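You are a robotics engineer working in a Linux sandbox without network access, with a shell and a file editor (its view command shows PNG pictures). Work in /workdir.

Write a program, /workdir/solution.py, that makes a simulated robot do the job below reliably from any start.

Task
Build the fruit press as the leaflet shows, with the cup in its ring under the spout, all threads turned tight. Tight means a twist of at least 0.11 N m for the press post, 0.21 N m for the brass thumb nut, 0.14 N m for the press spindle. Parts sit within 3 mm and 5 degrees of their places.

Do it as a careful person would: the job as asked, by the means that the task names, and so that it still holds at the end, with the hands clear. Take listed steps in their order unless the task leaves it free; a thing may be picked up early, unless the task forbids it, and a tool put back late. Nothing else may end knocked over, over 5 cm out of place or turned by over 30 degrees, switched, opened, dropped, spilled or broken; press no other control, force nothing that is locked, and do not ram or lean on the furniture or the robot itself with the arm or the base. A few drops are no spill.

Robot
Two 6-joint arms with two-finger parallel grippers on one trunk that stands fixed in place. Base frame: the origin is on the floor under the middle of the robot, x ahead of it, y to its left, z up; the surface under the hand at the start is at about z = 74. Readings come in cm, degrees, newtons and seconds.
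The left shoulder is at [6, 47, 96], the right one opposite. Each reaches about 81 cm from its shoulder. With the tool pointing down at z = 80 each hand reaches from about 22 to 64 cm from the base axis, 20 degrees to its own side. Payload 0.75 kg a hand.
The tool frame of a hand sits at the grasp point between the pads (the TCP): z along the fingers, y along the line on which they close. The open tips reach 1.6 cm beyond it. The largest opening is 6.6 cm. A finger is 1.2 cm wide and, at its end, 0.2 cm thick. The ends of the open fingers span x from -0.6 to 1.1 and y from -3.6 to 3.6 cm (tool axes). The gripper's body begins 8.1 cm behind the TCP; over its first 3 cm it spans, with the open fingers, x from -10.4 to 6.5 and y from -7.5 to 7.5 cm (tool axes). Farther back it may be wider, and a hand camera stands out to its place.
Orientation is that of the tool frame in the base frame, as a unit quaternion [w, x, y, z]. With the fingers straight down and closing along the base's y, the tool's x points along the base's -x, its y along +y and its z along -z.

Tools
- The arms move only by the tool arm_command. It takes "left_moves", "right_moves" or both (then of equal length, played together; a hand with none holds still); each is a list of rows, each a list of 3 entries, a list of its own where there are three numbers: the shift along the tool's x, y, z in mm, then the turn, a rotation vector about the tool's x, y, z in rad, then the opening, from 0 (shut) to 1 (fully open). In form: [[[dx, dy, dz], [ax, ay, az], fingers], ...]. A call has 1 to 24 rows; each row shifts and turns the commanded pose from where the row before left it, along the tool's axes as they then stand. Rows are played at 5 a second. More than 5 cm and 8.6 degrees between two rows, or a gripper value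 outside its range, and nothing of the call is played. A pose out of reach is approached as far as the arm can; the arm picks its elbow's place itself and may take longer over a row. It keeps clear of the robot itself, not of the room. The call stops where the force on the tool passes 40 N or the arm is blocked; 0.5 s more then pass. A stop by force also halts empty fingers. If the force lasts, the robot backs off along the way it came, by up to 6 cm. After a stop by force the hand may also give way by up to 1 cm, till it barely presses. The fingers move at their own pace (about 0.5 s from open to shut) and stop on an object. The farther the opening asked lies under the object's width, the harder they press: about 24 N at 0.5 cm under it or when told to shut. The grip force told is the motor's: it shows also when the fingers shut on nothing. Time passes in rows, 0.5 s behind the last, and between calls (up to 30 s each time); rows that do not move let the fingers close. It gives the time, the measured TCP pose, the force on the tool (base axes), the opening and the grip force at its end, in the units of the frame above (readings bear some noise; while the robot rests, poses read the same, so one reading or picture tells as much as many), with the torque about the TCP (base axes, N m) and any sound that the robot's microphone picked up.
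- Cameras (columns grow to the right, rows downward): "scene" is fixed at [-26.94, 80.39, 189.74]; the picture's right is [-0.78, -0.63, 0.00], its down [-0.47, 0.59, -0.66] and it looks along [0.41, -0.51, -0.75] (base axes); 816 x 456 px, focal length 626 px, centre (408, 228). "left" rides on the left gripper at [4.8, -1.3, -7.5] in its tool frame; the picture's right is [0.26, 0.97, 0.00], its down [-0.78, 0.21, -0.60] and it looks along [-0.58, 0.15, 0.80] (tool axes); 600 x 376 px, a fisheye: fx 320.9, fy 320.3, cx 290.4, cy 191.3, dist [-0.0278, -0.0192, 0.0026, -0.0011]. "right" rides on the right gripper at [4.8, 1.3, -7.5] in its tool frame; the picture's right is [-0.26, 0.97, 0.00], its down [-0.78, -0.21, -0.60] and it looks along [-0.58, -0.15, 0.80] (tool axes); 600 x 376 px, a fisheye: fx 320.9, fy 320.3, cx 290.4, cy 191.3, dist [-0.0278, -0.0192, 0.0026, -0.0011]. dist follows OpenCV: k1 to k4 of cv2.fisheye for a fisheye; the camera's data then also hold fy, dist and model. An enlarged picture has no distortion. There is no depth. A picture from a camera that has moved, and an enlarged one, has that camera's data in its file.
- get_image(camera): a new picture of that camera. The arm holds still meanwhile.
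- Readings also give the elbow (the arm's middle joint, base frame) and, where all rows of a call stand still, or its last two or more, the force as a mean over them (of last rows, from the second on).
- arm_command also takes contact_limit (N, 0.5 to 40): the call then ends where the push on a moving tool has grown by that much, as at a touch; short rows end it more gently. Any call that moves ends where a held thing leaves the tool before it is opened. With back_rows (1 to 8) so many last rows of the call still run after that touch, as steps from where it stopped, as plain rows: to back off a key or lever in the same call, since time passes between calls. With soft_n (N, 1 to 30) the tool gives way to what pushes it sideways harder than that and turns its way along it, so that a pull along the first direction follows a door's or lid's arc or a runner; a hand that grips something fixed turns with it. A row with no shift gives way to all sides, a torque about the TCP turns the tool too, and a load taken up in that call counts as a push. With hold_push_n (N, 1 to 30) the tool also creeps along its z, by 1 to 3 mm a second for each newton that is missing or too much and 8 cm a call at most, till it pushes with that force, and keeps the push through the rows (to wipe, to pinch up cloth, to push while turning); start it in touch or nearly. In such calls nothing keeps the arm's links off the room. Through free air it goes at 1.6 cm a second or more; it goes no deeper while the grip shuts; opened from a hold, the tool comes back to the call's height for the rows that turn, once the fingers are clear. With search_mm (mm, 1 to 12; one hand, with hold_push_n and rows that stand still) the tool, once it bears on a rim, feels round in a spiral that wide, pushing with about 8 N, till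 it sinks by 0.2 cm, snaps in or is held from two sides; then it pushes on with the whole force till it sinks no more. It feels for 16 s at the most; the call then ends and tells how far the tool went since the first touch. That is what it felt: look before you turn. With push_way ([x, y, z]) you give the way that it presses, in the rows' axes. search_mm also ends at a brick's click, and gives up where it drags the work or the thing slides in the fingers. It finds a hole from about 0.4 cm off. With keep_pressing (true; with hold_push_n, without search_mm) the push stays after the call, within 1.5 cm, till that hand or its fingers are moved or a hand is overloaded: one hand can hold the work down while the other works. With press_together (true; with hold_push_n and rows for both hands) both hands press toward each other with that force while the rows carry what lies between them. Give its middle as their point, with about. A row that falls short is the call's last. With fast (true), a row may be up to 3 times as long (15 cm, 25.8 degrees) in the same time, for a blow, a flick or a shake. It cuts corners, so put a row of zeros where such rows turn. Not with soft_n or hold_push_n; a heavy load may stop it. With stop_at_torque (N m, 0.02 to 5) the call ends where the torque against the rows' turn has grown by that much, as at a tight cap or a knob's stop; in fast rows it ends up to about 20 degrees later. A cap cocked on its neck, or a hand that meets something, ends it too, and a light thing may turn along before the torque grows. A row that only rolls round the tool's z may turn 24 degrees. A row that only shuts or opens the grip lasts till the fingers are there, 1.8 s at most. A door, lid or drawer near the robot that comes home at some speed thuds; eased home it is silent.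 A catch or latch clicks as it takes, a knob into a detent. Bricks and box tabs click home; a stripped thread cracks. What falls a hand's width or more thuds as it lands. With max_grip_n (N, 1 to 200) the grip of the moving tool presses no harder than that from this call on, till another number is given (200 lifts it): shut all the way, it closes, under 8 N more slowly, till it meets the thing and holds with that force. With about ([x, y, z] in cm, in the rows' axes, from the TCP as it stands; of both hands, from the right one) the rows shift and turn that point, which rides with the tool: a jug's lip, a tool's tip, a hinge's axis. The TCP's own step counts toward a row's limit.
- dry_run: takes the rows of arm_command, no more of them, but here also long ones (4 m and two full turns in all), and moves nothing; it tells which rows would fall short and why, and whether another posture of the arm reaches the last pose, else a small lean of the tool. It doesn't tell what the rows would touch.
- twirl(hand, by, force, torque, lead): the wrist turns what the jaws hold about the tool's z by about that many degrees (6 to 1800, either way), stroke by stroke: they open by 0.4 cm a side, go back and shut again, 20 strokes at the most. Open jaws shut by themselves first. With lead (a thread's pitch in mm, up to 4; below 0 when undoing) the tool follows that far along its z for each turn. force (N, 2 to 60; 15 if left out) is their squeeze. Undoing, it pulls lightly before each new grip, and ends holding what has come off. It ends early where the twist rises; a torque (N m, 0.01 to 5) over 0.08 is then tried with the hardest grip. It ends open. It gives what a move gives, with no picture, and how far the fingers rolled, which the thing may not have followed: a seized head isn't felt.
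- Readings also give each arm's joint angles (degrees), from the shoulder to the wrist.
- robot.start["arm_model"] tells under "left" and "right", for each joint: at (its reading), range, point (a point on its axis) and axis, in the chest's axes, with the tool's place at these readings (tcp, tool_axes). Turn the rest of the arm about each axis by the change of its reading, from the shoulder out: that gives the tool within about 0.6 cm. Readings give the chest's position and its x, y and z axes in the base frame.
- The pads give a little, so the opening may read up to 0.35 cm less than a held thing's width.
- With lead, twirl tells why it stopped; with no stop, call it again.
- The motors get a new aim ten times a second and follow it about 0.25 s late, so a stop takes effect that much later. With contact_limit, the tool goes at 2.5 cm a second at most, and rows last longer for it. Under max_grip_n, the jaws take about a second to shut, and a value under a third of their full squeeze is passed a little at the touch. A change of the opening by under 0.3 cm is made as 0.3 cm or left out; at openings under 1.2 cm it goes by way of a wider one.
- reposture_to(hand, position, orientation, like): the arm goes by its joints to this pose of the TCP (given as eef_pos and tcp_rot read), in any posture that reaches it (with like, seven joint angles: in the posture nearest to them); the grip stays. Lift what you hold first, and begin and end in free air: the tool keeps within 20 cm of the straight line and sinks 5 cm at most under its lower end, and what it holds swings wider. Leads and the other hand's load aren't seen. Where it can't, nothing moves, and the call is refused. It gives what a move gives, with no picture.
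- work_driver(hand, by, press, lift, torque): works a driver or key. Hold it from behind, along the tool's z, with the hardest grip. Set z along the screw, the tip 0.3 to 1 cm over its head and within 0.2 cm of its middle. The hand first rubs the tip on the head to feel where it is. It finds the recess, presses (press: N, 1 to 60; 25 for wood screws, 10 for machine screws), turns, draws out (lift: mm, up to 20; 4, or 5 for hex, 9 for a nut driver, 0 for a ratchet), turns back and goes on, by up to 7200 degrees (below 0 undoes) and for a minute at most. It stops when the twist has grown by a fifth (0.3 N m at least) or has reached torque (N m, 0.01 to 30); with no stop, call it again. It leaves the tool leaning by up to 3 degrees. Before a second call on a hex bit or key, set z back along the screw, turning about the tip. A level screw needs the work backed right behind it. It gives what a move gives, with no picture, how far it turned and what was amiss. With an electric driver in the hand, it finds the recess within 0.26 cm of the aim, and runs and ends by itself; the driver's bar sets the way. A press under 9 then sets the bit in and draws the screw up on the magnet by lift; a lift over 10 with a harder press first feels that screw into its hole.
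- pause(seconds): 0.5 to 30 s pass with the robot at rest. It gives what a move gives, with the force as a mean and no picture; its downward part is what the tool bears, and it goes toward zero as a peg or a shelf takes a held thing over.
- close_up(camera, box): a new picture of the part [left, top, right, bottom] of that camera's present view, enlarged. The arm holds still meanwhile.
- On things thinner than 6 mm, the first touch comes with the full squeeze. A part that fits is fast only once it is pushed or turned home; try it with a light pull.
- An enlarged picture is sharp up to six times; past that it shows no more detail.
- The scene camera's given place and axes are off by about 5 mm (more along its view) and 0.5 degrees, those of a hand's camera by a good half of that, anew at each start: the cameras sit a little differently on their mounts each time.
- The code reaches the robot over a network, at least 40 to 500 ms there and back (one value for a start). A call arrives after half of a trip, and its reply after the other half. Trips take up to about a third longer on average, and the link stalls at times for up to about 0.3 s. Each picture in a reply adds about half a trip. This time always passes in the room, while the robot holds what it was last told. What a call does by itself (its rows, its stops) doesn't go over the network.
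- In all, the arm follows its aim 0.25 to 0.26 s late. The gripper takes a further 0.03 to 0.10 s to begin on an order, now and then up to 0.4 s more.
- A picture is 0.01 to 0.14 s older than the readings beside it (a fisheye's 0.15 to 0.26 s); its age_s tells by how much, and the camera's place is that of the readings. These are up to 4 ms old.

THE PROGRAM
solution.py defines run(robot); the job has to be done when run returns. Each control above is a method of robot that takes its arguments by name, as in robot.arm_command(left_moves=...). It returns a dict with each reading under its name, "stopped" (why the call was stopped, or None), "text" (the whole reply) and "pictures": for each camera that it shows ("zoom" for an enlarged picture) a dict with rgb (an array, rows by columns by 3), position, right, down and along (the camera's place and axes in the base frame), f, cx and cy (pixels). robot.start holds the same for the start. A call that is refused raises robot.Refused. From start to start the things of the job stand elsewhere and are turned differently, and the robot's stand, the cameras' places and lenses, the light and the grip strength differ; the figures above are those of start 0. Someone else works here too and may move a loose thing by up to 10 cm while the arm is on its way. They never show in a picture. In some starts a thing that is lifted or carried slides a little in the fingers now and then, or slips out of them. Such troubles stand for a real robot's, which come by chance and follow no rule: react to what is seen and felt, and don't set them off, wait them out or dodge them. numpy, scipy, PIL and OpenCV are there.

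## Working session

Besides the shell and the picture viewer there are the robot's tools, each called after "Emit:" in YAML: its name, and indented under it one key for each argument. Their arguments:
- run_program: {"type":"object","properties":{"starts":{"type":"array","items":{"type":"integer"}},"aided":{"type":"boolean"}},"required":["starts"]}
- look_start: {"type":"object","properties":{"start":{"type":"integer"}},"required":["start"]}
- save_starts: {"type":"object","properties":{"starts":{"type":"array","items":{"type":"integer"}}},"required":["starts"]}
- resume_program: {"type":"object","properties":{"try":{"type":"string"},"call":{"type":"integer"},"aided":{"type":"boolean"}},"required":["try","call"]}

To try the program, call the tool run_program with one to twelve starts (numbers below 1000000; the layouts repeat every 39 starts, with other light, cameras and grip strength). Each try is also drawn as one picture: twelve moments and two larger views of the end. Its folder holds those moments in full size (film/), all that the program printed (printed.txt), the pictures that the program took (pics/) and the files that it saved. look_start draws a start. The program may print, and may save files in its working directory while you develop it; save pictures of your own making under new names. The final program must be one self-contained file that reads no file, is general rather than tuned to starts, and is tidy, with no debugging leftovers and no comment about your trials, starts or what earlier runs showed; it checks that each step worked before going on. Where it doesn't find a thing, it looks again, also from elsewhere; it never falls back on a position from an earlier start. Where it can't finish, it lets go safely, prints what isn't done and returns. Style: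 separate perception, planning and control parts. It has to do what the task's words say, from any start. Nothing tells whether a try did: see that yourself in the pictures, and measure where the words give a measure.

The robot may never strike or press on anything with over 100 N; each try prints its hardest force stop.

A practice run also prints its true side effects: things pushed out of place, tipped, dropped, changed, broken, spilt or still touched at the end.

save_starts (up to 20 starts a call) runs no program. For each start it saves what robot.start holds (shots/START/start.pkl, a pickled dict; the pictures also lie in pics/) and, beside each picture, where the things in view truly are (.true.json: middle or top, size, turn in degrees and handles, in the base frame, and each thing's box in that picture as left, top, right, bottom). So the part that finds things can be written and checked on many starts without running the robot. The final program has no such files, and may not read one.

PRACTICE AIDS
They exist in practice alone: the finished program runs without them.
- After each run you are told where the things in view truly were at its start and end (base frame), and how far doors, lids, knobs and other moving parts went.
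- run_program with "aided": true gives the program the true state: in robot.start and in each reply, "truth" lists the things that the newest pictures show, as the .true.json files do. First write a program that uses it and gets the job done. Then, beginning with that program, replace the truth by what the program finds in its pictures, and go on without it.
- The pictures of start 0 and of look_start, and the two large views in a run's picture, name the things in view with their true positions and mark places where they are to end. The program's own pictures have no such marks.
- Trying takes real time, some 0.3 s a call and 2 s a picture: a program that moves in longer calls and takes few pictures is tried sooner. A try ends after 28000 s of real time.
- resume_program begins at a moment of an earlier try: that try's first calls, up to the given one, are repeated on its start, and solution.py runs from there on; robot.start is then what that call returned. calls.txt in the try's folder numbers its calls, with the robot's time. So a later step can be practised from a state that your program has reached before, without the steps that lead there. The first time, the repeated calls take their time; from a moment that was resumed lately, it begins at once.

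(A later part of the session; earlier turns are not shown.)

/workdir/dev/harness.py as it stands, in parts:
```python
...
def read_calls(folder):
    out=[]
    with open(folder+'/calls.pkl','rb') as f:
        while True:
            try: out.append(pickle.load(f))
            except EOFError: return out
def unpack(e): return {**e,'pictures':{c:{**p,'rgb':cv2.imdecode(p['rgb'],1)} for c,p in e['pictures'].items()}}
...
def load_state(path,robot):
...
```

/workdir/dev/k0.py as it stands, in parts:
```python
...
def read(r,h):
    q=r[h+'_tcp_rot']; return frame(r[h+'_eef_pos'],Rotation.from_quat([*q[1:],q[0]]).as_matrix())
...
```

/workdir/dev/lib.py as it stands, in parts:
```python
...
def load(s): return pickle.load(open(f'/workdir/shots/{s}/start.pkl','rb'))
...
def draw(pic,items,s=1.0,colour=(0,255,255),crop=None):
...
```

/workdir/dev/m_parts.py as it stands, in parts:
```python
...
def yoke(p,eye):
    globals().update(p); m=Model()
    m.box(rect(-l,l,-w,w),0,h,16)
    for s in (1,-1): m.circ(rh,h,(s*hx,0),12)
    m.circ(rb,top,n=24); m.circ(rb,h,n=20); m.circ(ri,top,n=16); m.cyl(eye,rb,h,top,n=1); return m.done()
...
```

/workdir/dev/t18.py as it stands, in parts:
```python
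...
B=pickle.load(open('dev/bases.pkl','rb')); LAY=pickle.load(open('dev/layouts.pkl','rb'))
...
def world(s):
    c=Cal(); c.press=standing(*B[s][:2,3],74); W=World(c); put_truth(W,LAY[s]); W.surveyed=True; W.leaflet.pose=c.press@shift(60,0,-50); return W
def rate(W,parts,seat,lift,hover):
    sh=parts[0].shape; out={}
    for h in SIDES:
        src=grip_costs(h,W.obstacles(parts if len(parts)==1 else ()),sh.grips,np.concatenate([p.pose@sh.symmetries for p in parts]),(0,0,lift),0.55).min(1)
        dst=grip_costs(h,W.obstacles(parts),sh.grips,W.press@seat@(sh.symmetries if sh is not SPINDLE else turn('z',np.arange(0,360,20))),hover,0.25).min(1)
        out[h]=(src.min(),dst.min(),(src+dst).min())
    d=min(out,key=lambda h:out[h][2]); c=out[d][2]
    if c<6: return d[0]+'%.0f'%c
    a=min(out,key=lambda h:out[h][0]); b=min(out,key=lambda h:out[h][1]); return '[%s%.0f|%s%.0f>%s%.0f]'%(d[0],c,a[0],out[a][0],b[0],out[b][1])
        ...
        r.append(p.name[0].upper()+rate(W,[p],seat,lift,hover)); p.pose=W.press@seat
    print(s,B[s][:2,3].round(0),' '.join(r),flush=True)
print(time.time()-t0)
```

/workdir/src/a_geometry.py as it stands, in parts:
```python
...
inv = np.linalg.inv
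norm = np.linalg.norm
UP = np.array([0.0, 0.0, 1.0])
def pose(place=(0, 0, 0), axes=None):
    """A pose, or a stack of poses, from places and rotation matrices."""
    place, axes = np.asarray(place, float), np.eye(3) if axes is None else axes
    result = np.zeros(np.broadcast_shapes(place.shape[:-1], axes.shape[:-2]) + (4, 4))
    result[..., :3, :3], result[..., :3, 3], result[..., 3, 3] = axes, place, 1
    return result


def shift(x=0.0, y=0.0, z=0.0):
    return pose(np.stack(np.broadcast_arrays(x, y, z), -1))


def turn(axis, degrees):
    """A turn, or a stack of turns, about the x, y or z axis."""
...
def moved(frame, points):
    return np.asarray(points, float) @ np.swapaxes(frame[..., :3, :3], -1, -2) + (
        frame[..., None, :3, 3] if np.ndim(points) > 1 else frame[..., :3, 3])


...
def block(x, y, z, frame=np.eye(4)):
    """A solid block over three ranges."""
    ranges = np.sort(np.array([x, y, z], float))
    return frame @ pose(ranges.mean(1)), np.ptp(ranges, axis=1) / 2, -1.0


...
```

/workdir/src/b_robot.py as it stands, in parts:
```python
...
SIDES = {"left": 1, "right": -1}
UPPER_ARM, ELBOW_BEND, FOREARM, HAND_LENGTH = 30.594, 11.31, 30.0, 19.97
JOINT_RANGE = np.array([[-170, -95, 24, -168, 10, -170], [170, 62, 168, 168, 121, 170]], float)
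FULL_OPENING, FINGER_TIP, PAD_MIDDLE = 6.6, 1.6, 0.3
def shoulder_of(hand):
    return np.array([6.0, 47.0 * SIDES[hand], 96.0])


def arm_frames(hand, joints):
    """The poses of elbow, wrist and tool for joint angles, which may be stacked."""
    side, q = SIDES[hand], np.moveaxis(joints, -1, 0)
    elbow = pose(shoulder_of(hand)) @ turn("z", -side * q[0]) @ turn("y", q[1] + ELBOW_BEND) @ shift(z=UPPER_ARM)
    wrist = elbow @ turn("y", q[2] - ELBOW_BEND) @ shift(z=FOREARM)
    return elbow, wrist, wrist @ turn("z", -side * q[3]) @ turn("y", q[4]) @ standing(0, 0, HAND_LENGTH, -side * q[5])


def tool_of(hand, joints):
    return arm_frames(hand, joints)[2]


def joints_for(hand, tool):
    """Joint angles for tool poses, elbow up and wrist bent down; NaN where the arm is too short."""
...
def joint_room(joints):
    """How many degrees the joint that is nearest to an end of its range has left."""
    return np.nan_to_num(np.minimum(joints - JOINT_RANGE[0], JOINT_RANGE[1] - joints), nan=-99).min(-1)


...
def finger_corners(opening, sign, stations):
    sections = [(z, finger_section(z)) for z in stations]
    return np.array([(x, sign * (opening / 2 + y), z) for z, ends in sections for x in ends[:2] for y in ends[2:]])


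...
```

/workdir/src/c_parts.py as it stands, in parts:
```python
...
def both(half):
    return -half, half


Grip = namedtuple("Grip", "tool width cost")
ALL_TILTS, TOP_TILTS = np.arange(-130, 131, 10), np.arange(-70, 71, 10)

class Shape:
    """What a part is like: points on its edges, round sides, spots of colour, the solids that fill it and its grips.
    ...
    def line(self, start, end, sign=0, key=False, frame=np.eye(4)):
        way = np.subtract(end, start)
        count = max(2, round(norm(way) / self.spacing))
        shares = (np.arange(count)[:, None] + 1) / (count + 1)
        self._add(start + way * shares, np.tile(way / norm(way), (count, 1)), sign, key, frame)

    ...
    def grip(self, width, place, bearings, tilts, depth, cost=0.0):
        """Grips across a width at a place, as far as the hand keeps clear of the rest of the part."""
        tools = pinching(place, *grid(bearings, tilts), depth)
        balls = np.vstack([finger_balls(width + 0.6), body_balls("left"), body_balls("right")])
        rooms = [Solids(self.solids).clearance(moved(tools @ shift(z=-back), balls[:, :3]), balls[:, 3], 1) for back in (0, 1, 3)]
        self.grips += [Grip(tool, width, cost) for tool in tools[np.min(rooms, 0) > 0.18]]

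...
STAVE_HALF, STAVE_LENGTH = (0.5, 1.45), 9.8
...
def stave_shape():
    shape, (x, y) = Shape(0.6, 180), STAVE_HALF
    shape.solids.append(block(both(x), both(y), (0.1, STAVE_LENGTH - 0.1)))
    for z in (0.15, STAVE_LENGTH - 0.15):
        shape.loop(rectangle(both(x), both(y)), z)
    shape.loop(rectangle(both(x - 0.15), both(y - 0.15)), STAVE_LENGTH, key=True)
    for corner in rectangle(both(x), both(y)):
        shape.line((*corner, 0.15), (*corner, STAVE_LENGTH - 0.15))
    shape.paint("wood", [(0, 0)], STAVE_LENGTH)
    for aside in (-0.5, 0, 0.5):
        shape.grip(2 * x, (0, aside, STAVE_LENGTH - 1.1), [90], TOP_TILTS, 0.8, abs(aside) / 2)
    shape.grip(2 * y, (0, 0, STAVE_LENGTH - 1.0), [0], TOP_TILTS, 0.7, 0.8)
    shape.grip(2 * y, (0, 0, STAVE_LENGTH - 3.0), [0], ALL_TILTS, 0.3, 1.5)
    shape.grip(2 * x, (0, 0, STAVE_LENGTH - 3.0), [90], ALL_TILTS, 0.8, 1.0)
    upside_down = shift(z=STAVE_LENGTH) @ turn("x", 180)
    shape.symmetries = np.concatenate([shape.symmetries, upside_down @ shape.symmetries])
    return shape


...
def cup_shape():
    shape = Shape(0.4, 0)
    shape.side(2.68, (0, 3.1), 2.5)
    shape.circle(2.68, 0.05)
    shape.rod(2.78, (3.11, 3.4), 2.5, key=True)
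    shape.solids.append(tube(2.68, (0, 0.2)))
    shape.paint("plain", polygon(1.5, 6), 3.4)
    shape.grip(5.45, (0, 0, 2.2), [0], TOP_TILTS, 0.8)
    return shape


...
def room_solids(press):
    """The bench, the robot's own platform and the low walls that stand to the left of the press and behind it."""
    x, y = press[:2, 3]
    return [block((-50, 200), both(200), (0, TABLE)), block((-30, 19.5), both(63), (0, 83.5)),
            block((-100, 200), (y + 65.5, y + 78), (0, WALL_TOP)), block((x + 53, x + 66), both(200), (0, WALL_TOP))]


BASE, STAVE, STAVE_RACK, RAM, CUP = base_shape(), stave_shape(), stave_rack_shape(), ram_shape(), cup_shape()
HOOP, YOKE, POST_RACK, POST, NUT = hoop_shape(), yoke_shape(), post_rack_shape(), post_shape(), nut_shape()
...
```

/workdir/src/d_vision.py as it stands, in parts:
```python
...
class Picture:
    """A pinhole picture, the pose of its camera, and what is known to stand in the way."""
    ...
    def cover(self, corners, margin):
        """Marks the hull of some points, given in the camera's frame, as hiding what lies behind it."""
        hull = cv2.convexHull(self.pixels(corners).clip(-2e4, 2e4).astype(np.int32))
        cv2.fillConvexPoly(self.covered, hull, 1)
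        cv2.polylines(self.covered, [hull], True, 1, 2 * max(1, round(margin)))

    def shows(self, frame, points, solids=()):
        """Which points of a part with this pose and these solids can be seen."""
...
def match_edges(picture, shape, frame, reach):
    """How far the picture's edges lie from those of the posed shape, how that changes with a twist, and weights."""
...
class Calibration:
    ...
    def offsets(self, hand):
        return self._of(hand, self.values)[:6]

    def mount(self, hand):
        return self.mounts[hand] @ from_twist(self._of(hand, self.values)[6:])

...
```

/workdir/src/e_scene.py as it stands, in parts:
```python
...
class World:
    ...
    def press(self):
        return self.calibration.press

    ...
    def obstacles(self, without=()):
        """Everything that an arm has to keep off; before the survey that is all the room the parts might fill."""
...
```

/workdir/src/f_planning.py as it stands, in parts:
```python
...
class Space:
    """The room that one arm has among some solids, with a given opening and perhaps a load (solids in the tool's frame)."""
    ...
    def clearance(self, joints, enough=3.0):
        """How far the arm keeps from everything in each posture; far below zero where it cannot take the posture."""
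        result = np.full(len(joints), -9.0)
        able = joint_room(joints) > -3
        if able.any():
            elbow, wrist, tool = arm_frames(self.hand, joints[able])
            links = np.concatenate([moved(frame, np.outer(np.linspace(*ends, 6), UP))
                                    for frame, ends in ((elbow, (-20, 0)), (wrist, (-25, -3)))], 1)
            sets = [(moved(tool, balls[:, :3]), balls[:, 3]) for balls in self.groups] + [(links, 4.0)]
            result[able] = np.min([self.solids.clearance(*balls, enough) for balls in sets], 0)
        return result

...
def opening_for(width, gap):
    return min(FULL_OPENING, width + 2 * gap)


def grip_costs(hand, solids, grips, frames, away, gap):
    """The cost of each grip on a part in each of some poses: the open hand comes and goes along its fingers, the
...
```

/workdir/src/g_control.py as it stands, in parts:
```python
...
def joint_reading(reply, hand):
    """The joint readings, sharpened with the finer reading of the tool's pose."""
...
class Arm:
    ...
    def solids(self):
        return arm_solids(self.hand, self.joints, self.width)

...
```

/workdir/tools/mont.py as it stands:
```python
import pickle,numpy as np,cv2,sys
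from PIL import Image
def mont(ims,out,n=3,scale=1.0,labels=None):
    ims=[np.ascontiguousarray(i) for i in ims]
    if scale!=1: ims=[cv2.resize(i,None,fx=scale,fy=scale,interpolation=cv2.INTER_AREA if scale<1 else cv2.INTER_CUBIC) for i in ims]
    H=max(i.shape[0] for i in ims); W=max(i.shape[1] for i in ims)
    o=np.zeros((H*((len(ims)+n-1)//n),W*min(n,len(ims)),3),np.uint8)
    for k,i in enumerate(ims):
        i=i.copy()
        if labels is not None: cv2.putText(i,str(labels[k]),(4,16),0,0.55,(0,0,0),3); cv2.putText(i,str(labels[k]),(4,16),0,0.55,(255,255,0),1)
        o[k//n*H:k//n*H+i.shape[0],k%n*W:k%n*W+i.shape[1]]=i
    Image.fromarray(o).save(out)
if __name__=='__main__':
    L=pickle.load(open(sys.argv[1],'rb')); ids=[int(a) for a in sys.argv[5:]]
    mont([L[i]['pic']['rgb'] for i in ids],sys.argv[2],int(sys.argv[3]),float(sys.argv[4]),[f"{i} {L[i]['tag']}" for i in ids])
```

```bash
cd /workdir && cat > dev/t19.py <<'EOF'
__name__='x'
exec(open('/workdir/dev/t18.py').read())
for name,h in (('cup','left'),('hoop','right'),('ram','left'),('yoke','right')):
    r=[(norm((getattr(world(s),name).pose[:3,3]-shoulder_of(h))[:2]),s,getattr(world(s),name).pose[:2,3].round(0).tolist()) for s in range(39)]
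    print(name,[(round(d),s,p) for d,s,p in sorted(r)[::-1][:6]])
print('yoke x',sorted((round(float(world(s).yoke.pose[0,3]),1),round(float(world(s).post_rack.pose[0,3]-world(s).yoke.pose[0,3]),1),s) for s in range(39))[:16])
calls=read_calls('runs/013_start34'); ims=[unpack(e)['pictures']['zoom']['rgb'] for n,kw,e in calls if n=='close_up']
mont([load(34)['pictures']['scene']['rgb'][:,100:700],ims[7],ims[-2],ims[-5]],'/tmp/a.png',4,0.8)
EOF
export OMP_NUM_THREADS=1 OPENBLAS_NUM_THREADS=1; python dev/t19.py
```

```text
load 0.23077106475830078 {'STAVE': 114, 'RAM': 38, 'CUP': 15, 'HOOP': 34, 'YOKE': 59, 'POST': 54, 'NUT': 15, 'SPINDLE': 149}
0.23170804977416992
cup [(72, 24, [77.0, 33.0]), (72, 38, [73.0, 20.0]), (69, 33, [73.0, 28.0]), (67, 11, [71.0, 30.0]), (66, 3, [63.0, 15.0]), (61, 30, [67.0, 54.0])]
hoop [(69, 31, [68.0, -18.0]), (68, 38, [65.0, -13.0]), (66, 33, [64.0, -14.0]), (66, 11, [69.0, -26.0]), (65, 17, [64.0, -17.0]), (65, 30, [60.0, -11.0])]
ram [(68, 36, [63.0, 10.0]), (68, 21, [73.0, 34.0]), (49, 14, [55.0, 54.0]), (49, 22, [44.0, 17.0]), (41, 5, [38.0, 20.0]), (41, 8, [41.0, 26.0])]
yoke [(50, 17, [38.0, -9.0]), (46, 38, [39.0, -15.0]), (45, 31, [40.0, -18.0]), (42, 26, [37.0, -18.0]), (42, 33, [35.0, -17.0]), (41, 14, [40.0, -24.0])]
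yoke x [(23.5, 12.7, 36), (24.4, 7.9, 35), (24.7, 6.7, 3), (24.8, 8.4, 34), (25.0, 7.8, 7), (25.1, 11.8, 4), (25.4, 8.4, 0), (25.4, 9.9, 27), (25.9, 7.5, 32), (26.8, 8.6, 12), (28.4, 10.0, 15), (28.6, 8.9, 20), (28.9, 8.2, 1), (29.0, 9.2, 13), (29.3, 9.2, 18), (29.5, 10.5, 6)]
```

View /tmp/a.png

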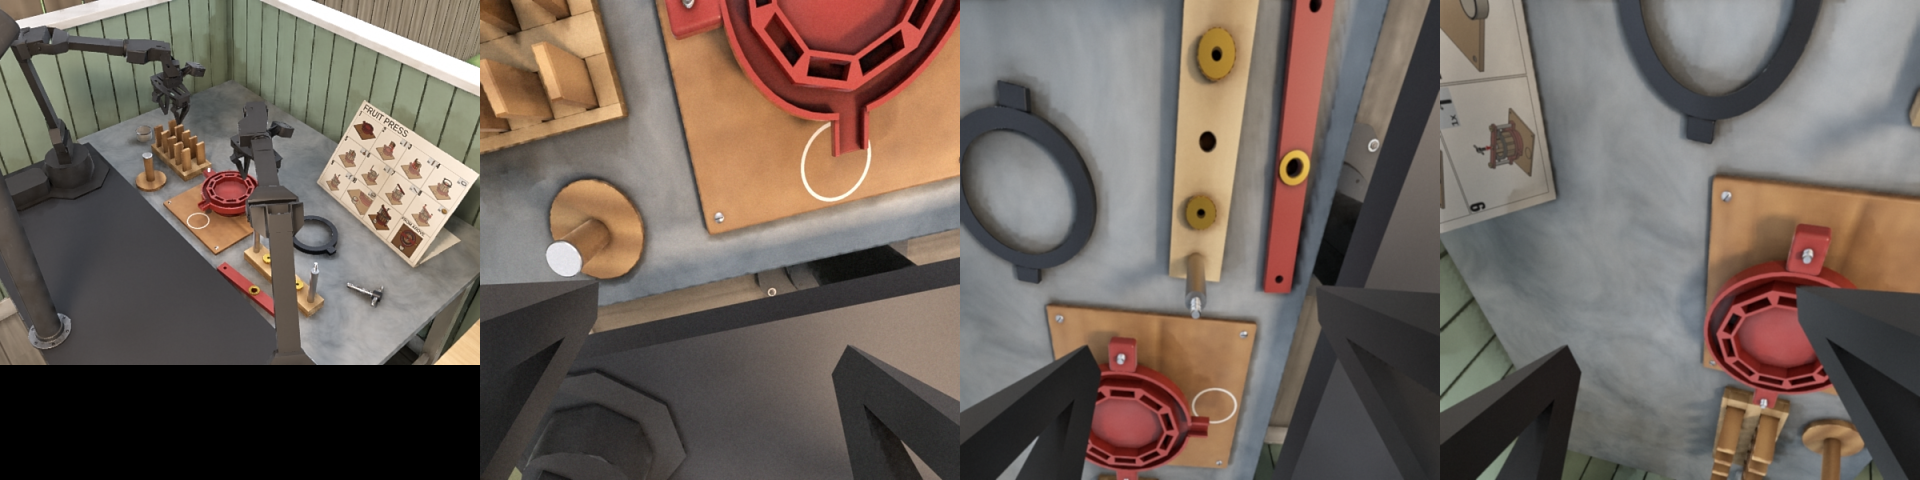

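```bash
cd /workdir && cat >> dev/lib.py <<'EOF'
def run_pictures(folder,cal,upto=10**9):
    out=[]
    for i,(n,kw,e) in enumerate(read_calls(folder)[:upto]):
        if 'left_joint angles' in e: last=e
        if n=='close_up' and kw['camera'] in SIDES:
            h=kw['camera']; p=Picture(unpack(e)['pictures']['zoom']); p.hand,p.read,p.n,p.reply=h,joint_reading(last,h),i+1,last
            p.camera=tool_of(h,p.read+cal.offsets(h))@cal.mount(h); p.robot_solids=[]
            for sign in (1,-1): p.cover(moved(inv(cal.mount(h)), finger_corners(last[h+'_gripper_width'], sign, (1.7, -4.4, -5.6))), 0.012 * p.focal)
            out.append(p)
    return out
EOF
cat > dev/t20.py <<'EOF'
exec(open('/workdir/dev/m1.py').read())
job=load_state(glob.glob('runs/015_start23/state/*')[0],None); P=run_pictures('runs/015_start23',job.calibration)
def plat(x,zt,zb):
    s=Shape(2.01); s.line((x,-58,zt),(x,58,zt)); s.line((x,-58,zb),(x,58,zb)); s.solids.append(block((-30,x),both(60),(zb,zt))); return s
sh=plat(19,83.3,81)
P=[p for p in P if p.shows(np.eye(4),sh.edges[:,:3]).sum()>14]; print(len(P))
ims=[draw(p,[(sh,np.eye(4))]) for p in P]; mont(ims[:10],'/tmp/a.png',5,0.6,[p.camera[:3,3].round(0) for p in P])
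EOF
export OMP_NUM_THREADS=1 OPENBLAS_NUM_THREADS=1; python dev/t20.py
```

```text
9
```

View /tmp/a.png

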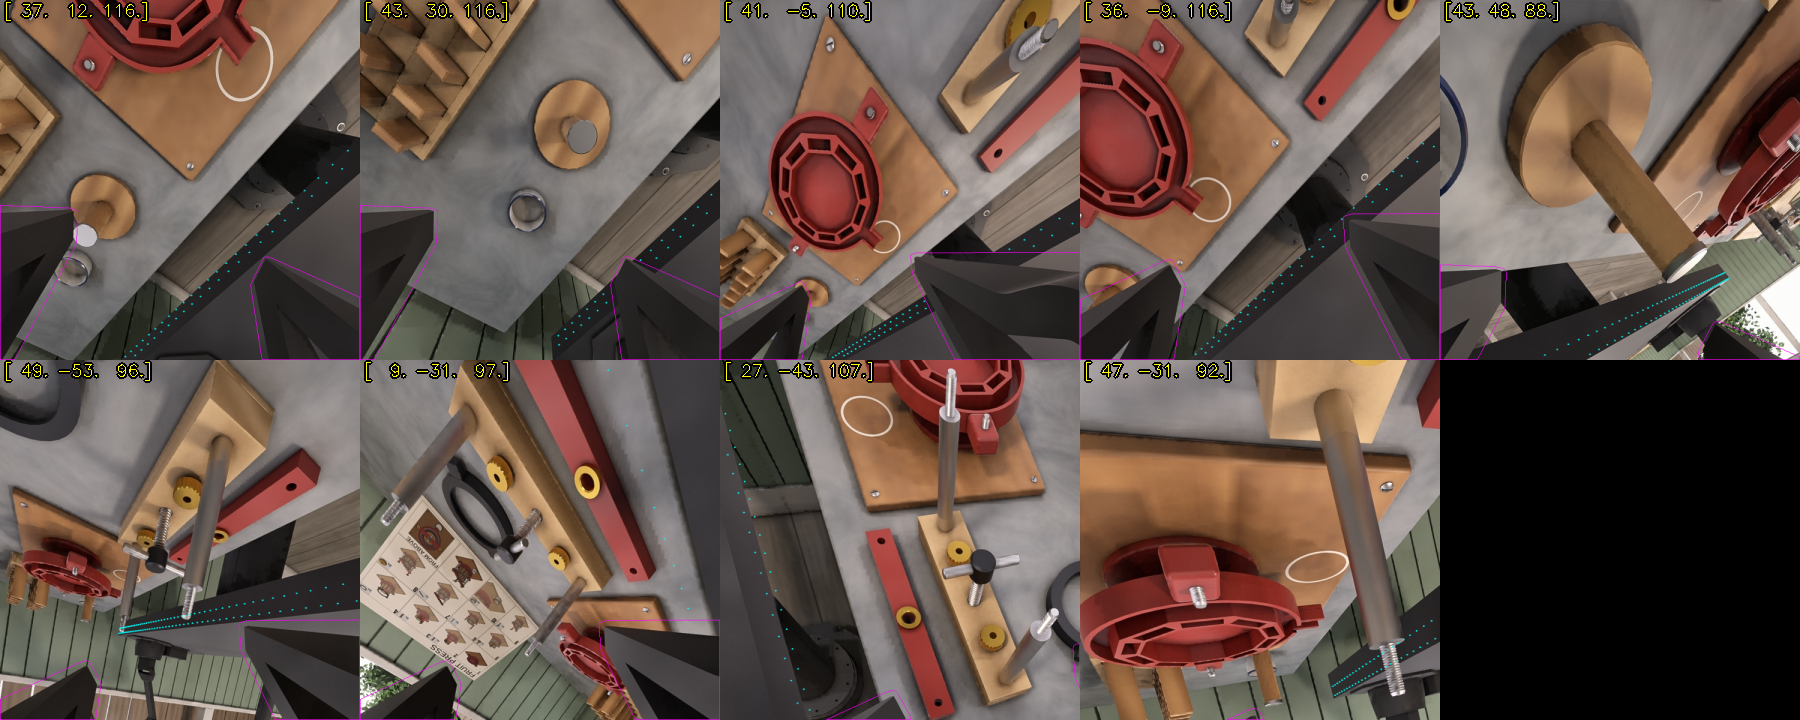

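```bash
cd /workdir && cat >> dev/t20.py <<'EOF'
best=[]
for x in np.arange(15,20,.1):
  for z in np.arange(76,85,.1):
    s=Shape(4.01); s.line((x,-58,z),(x,58,z)); t=0
    for p in P:
        o,r,w=match_edges(p,s,np.eye(4),2.5); t+=(np.sqrt(w)*np.exp(-.5*(o/1.5)**2)).mean() if len(o)>3 else 0
    best.append((round(t,2),round(x,1),round(z,1)))
best.sort(reverse=True); print([tuple(map(float,b)) for b in best[:25]])
EOF
export OMP_NUM_THREADS=1 OPENBLAS_NUM_THREADS=1; python dev/t20.py
```

```text
9
[(6.39, 17.3, 83.5), (6.3, 17.2, 83.4), (6.11, 17.3, 83.4), (6.08, 17.2, 83.3), (5.98, 17.1, 83.3), (5.96, 17.4, 83.6), (5.85, 17.4, 83.7), (5.78, 17.3, 83.6), (5.74, 17.2, 83.5), (5.69, 17.1, 83.4), (5.68, 17.1, 83.2), (5.62, 17.0, 83.2), (5.49, 17.1, 76.8), (5.47, 17.4, 83.5), (5.47, 17.2, 76.9), (5.4, 17.0, 83.3), (5.38, 17.0, 76.7), (5.33, 17.5, 83.8), (5.33, 17.2, 76.8), (5.32, 17.3, 77.0), (5.28, 17.3, 76.9), (5.24, 17.1, 76.7), (5.18, 17.0, 83.1), (5.17, 17.2, 83.2), (5.15, 17.5, 83.9)]
```

```bash
cd /workdir && sed -i 's/block((-30, 19.5), both(63), (0, 83.5))/block((-30, 17.4), both(63), (0, 83.6))/' src/c_parts.py && cat > dev/t21.py <<'EOF'
__name__='x'
exec(open('/workdir/dev/t18.py').read())
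def why(W,p,h,gap=.55):
    sh=p.shape; tools=(p.pose@sh.symmetries)@np.array([g.tool for g in sh.grips])[:,None]; tools=tools.reshape(-1,4,4); Q=joints_for(h,tools); ok=joint_room(Q)>3; Q=Q[ok]; tools=tools[ok]
    sp=Space(h,W.obstacles([p]),opening_for(sh.grips[0].width,gap)); e,w,t=arm_frames(h,Q)
    links=moved(w,np.outer(np.linspace(-25,-3,6),UP))
    c=np.array([sp.solids.clearance(moved(t,b[:,:3]),b[:,3],3) for b in sp.groups]+[sp.solids.clearance(links,4.0,3)]).T
    print(p.name,len(Q))
    for k in np.argsort(-c.min(1))[:3]: print('   ',c[k],Q[k].round(0),'tilt %.0f'%np.degrees(np.arccos(-tools[k,2,2])))
for s in (31,38,11,33):
    W=world(s); print(s,W.post_rack.pose[:2,3]); why(W,W.hoop,'right')
for s in (24,33,38):
    W=world(s)
    for p in W.staves: p.pose=None
    W.ram.pose=None; print(s,W.stave_rack.pose[:2,3],end=' '); why(W,W.cup,'left')
for s in (36,35,3):
    W=world(s)
    for p in W.posts: p.pose=None
    print(s,end=' '); why(W,W.yoke,'right')
st=load(3); mont([st['pictures']['scene']['rgb']],'/tmp/a.png',1,1.5)
EOF
export OMP_NUM_THREADS=1 OPENBLAS_NUM_THREADS=1; python dev/t21.py
```

```text
load 0.24107003211975098 {'STAVE': 114, 'RAM': 38, 'CUP': 15, 'HOOP': 34, 'YOKE': 59, 'POST': 54, 'NUT': 15, 'SPINDLE': 149}
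0.24230360984802246
31 [ 48.5 -20. ]
hoop 0
38 [ 47.52 -14.7 ]
hoop 0
11 [ 48.6  -24.34]
hoop 6
    [0.32 3.   3.  ] [ 20.  58.  55.  13.  50. 141.] tilt 20
    [0.28 3.   3.  ] [ 20.  55.  65. -30.  41.  61.] tilt 30
    [0.28 3.   3.  ] [12. 58. 58.  2. 34. -4.] tilt 30
33 [ 43.23 -17.57]
hoop 4
    [0.28 3.   3.  ] [ 35.  59.  57. -33.  54.  80.] tilt 30
    [0.28 3.   3.  ] [ 33.  56.  63.  11.  32. 161.] tilt 30
    [0.28 3.   3.  ] [ 25.  57.  62.  33.  48. 105.] tilt 30
24 [58.28 41.44] cup 0
33 [52.74 42.7 ] cup 0
38 [57.3  46.45] cup 0
36 yoke 107
    [ 0.37 -0.55  3.  ] [ 51.  17. 137.   0.  26. -40.] tilt 0
    [ 0.37 -0.55  3.  ] [ 48.  16. 140.   0.  25. -43.] tilt 0
    [ 0.37 -0.55  3.  ] [ 56.  21. 129.  -0.  30. 145.] tilt 0
35 yoke 105
    [ 0.37 -0.38  3.  ] [ 50.  18. 135.  -0.  27. 139.] tilt 0
    [ 0.37 -0.38  3.  ] [ 51.  19. 134.   0.  28. -40.] tilt 0
    [ 0.37 -0.39  3.  ] [ 53.  20. 131.  -0.  29. 142.] tilt 0
3 yoke 105
    [ 0.37 -0.21  3.  ] [ 36.  13. 147.  -0.  21. 125.] tilt 0
    [ 0.37 -0.21  3.  ] [ 37.  13. 146.   0.  21. -54.] tilt 0
    [ 0.37 -0.23  3.  ] [ 39.  14. 144.  -0.  22. 128.] tilt 0
```

View /tmp/a.png

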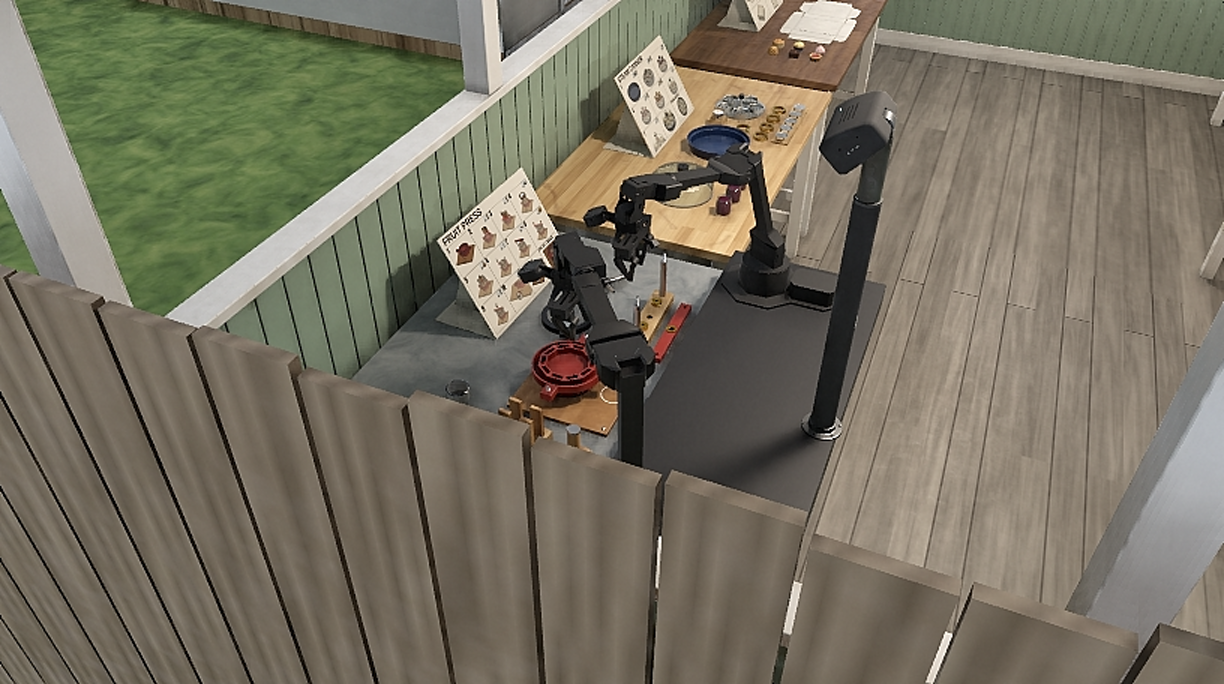

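```bash
cd /workdir && python - <<'EOF'
p='src/b_robot.py'; s=open(p).read()
s=s.replace("[[-170, -95, 24, -168, 10, -170], [170, 62, 168, 168, 121, 170]]","[[-170, -98, 24, -169, 6, -169], [170, 70, 172, 169, 123, 169]]")
open(p,'w').write(s)
p='src/c_parts.py'; s=open(p).read()
s=s.replace('''    shape.grip(2 * y, (0, 0, STAVE_LENGTH - 1.0), [0], TOP_TILTS, 0.7, 0.8)
''','''    shape.grip(2 * y, (0, 0, STAVE_LENGTH - 1.0), [0], TOP_TILTS, 0.7, 0.5)
    shape.grip(2 * y, (0, 0, STAVE_LENGTH - 0.45), [0], TOP_TILTS, 0.3, 1.0)
''')
s=s.replace("ALL_TILTS, TOP_TILTS = np.arange(-130, 131, 10), np.arange(-70, 71, 10)","ALL_TILTS, TOP_TILTS = np.arange(-130, 131, 10), np.r_[-60:0:10, 0:66:5]")
s=s.replace("shape.grip(5.45, (0, 0, 2.2), [0], TOP_TILTS, 0.8)","shape.grip(5.45, (0, 0, 2.5), [0], TOP_TILTS, 0.6)")
open(p,'w').write(s)
p='src/f_planning.py'; s=open(p).read()
s=s.replace("+ [(links, 4.0)]","+ [(links, 3.5)]")
open(p,'w').write(s)
p='dev/t18.py'; s=open(p).read()
s=s.replace("        out[h]=(src.min()","""        if sh is STAVE: dst=np.minimum(dst,.5+grip_costs(h,W.obstacles(parts),sh.grips,W.press@shift(z=1.15)@seat@sh.symmetries,(0,0,1.8),0.25).min(1))
        if sh is YOKE: src=np.minimum(src,1+grip_costs(h,W.obstacles(parts),sh.grips,np.concatenate([parts[0].pose@sh.symmetries@shift(z=1.05)@turn('x',a)@shift(z=-.9) for a in (-10,10)]),(0,0,1.5),0.55).min(1))
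        out[h]=(src.min()""")
s=s.replace("print(s,B[s][:2,3].round(0),' '.join(r),flush=True)","print(s,B[s][:2,3].round(0),' '.join(f'{k}:{x}' for k,x in enumerate(r) if '[' in x or x[-1] in '345'),flush=True)")
open(p,'w').write(s)
EOF
export OMP_NUM_THREADS=1 OPENBLAS_NUM_THREADS=1; python dev/t18.py
```

```text
load 0.2398512363433838 {'STAVE': 154, 'RAM': 43, 'CUP': 20, 'HOOP': 52, 'YOKE': 84, 'POST': 54, 'NUT': 20, 'SPINDLE': 174}
32 [41. -3.] 3:l3
3 [41. -1.] 3:l3 15:Yr3
27 [42. -0.] 3:l3
4 [41.  1.] 3:l3 15:Yr4
7 [40.  1.] 3:l3 15:Yr3
36 [41.  4.] 3:l3 15:Y[r7|r2>l0]
35 [41.  7.] 3:l3 15:Y[linf|r2>l0]
0 [41. 10.] 
34 [40. 15.] 11:Hr3 15:Yr4
6 [45.  0.] 2:l3 3:l3
2 [46.  3.] 3:l3
13 [47.  5.] 2:l3 3:l3
23 [46.  5.] 3:l3
1 [47.  5.] 3:l3
18 [46.  5.] 3:l3
20 [46.  7.] 3:l3
29 [44.  9.] 3:l3
15 [47.  9.] 3:l3 15:Yr4
12 [46. 10.] 3:l3 15:Yr4
37 [46. 10.] 3:l3 11:Hr3 15:Yr4
25 [45. 10.] 3:l3 15:Y[linf|r0>l0]
10 [46. 17.] 11:H[linf|r0>l1] 15:Y[linf|r0>l0]
19 [52. -5.] 2:l5 3:l4 4:[linf|l0>r0] 8:l3
5 [50. -1.] 2:l4 3:l3 4:l4 8:l3
9 [52.  0.] 2:l4 3:l3 4:l3 8:l3
8 [50.  4.] 2:l3 3:l3 15:Yr4
21 [52.  5.] 2:l3 3:l3 15:Yr4 16:Nr3
16 [52. 11.] 2:l3 3:l3 11:H[linf|r0>l1] 15:Y[linf|r0>l0] 16:N[linf|r0>l0]
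26 [50. 12.] 2:l3 3:l3 11:H[linf|r0>l1] 16:Nl3
30 [51. 15.] 2:l3 11:H[linf|r1>l1] 15:Y[l9|r0>l0] 16:Nl4
33 [52. 16.] 2:l3 11:H[linf|r1>l1] 15:Yl5 18:S[r7|r0>l0]
22 [56. -5.] 1:[linf|l0>r2] 2:[linf|l0>r0] 3:[linf|l0>r0] 4:[linf|l0>r0] 7:l5 8:l4 9:l3 15:Yr4
28 [53.  0.] 2:l4 3:l4 4:l4 8:l3 15:Yr4
14 [55.  6.] 2:l3 3:l3 11:H[linf|r0>l1] 15:Y[r6|r0>l0] 16:N[linf|r0>l0]
11 [56.  7.] 2:l3 3:l3 11:H[linf|r1>l1] 15:Y[linf|r0>l0] 16:N[linf|r0>l0]
31 [56.  8.] 2:l3 3:l3 11:H[linf|r2>l1] 15:Y[l8|r0>l0] 16:N[linf|r0>l0]
17 [56. 10.] 2:l3 3:l3 11:H[linf|r1>l1] 16:N[linf|r0>l0]
24 [54. 11.] 2:l3 3:l3 11:H[linf|r0>l1] 15:Y[linf|r0>l0] 16:N[linf|r0>l0] 19:Cl3
38 [57. 14.] 2:l3 3:l3 11:H[linf|r1>l1] 15:Yl5 18:S[r7|r0>l0] 19:C[linf|linf>l0]
102.16972732543945
```

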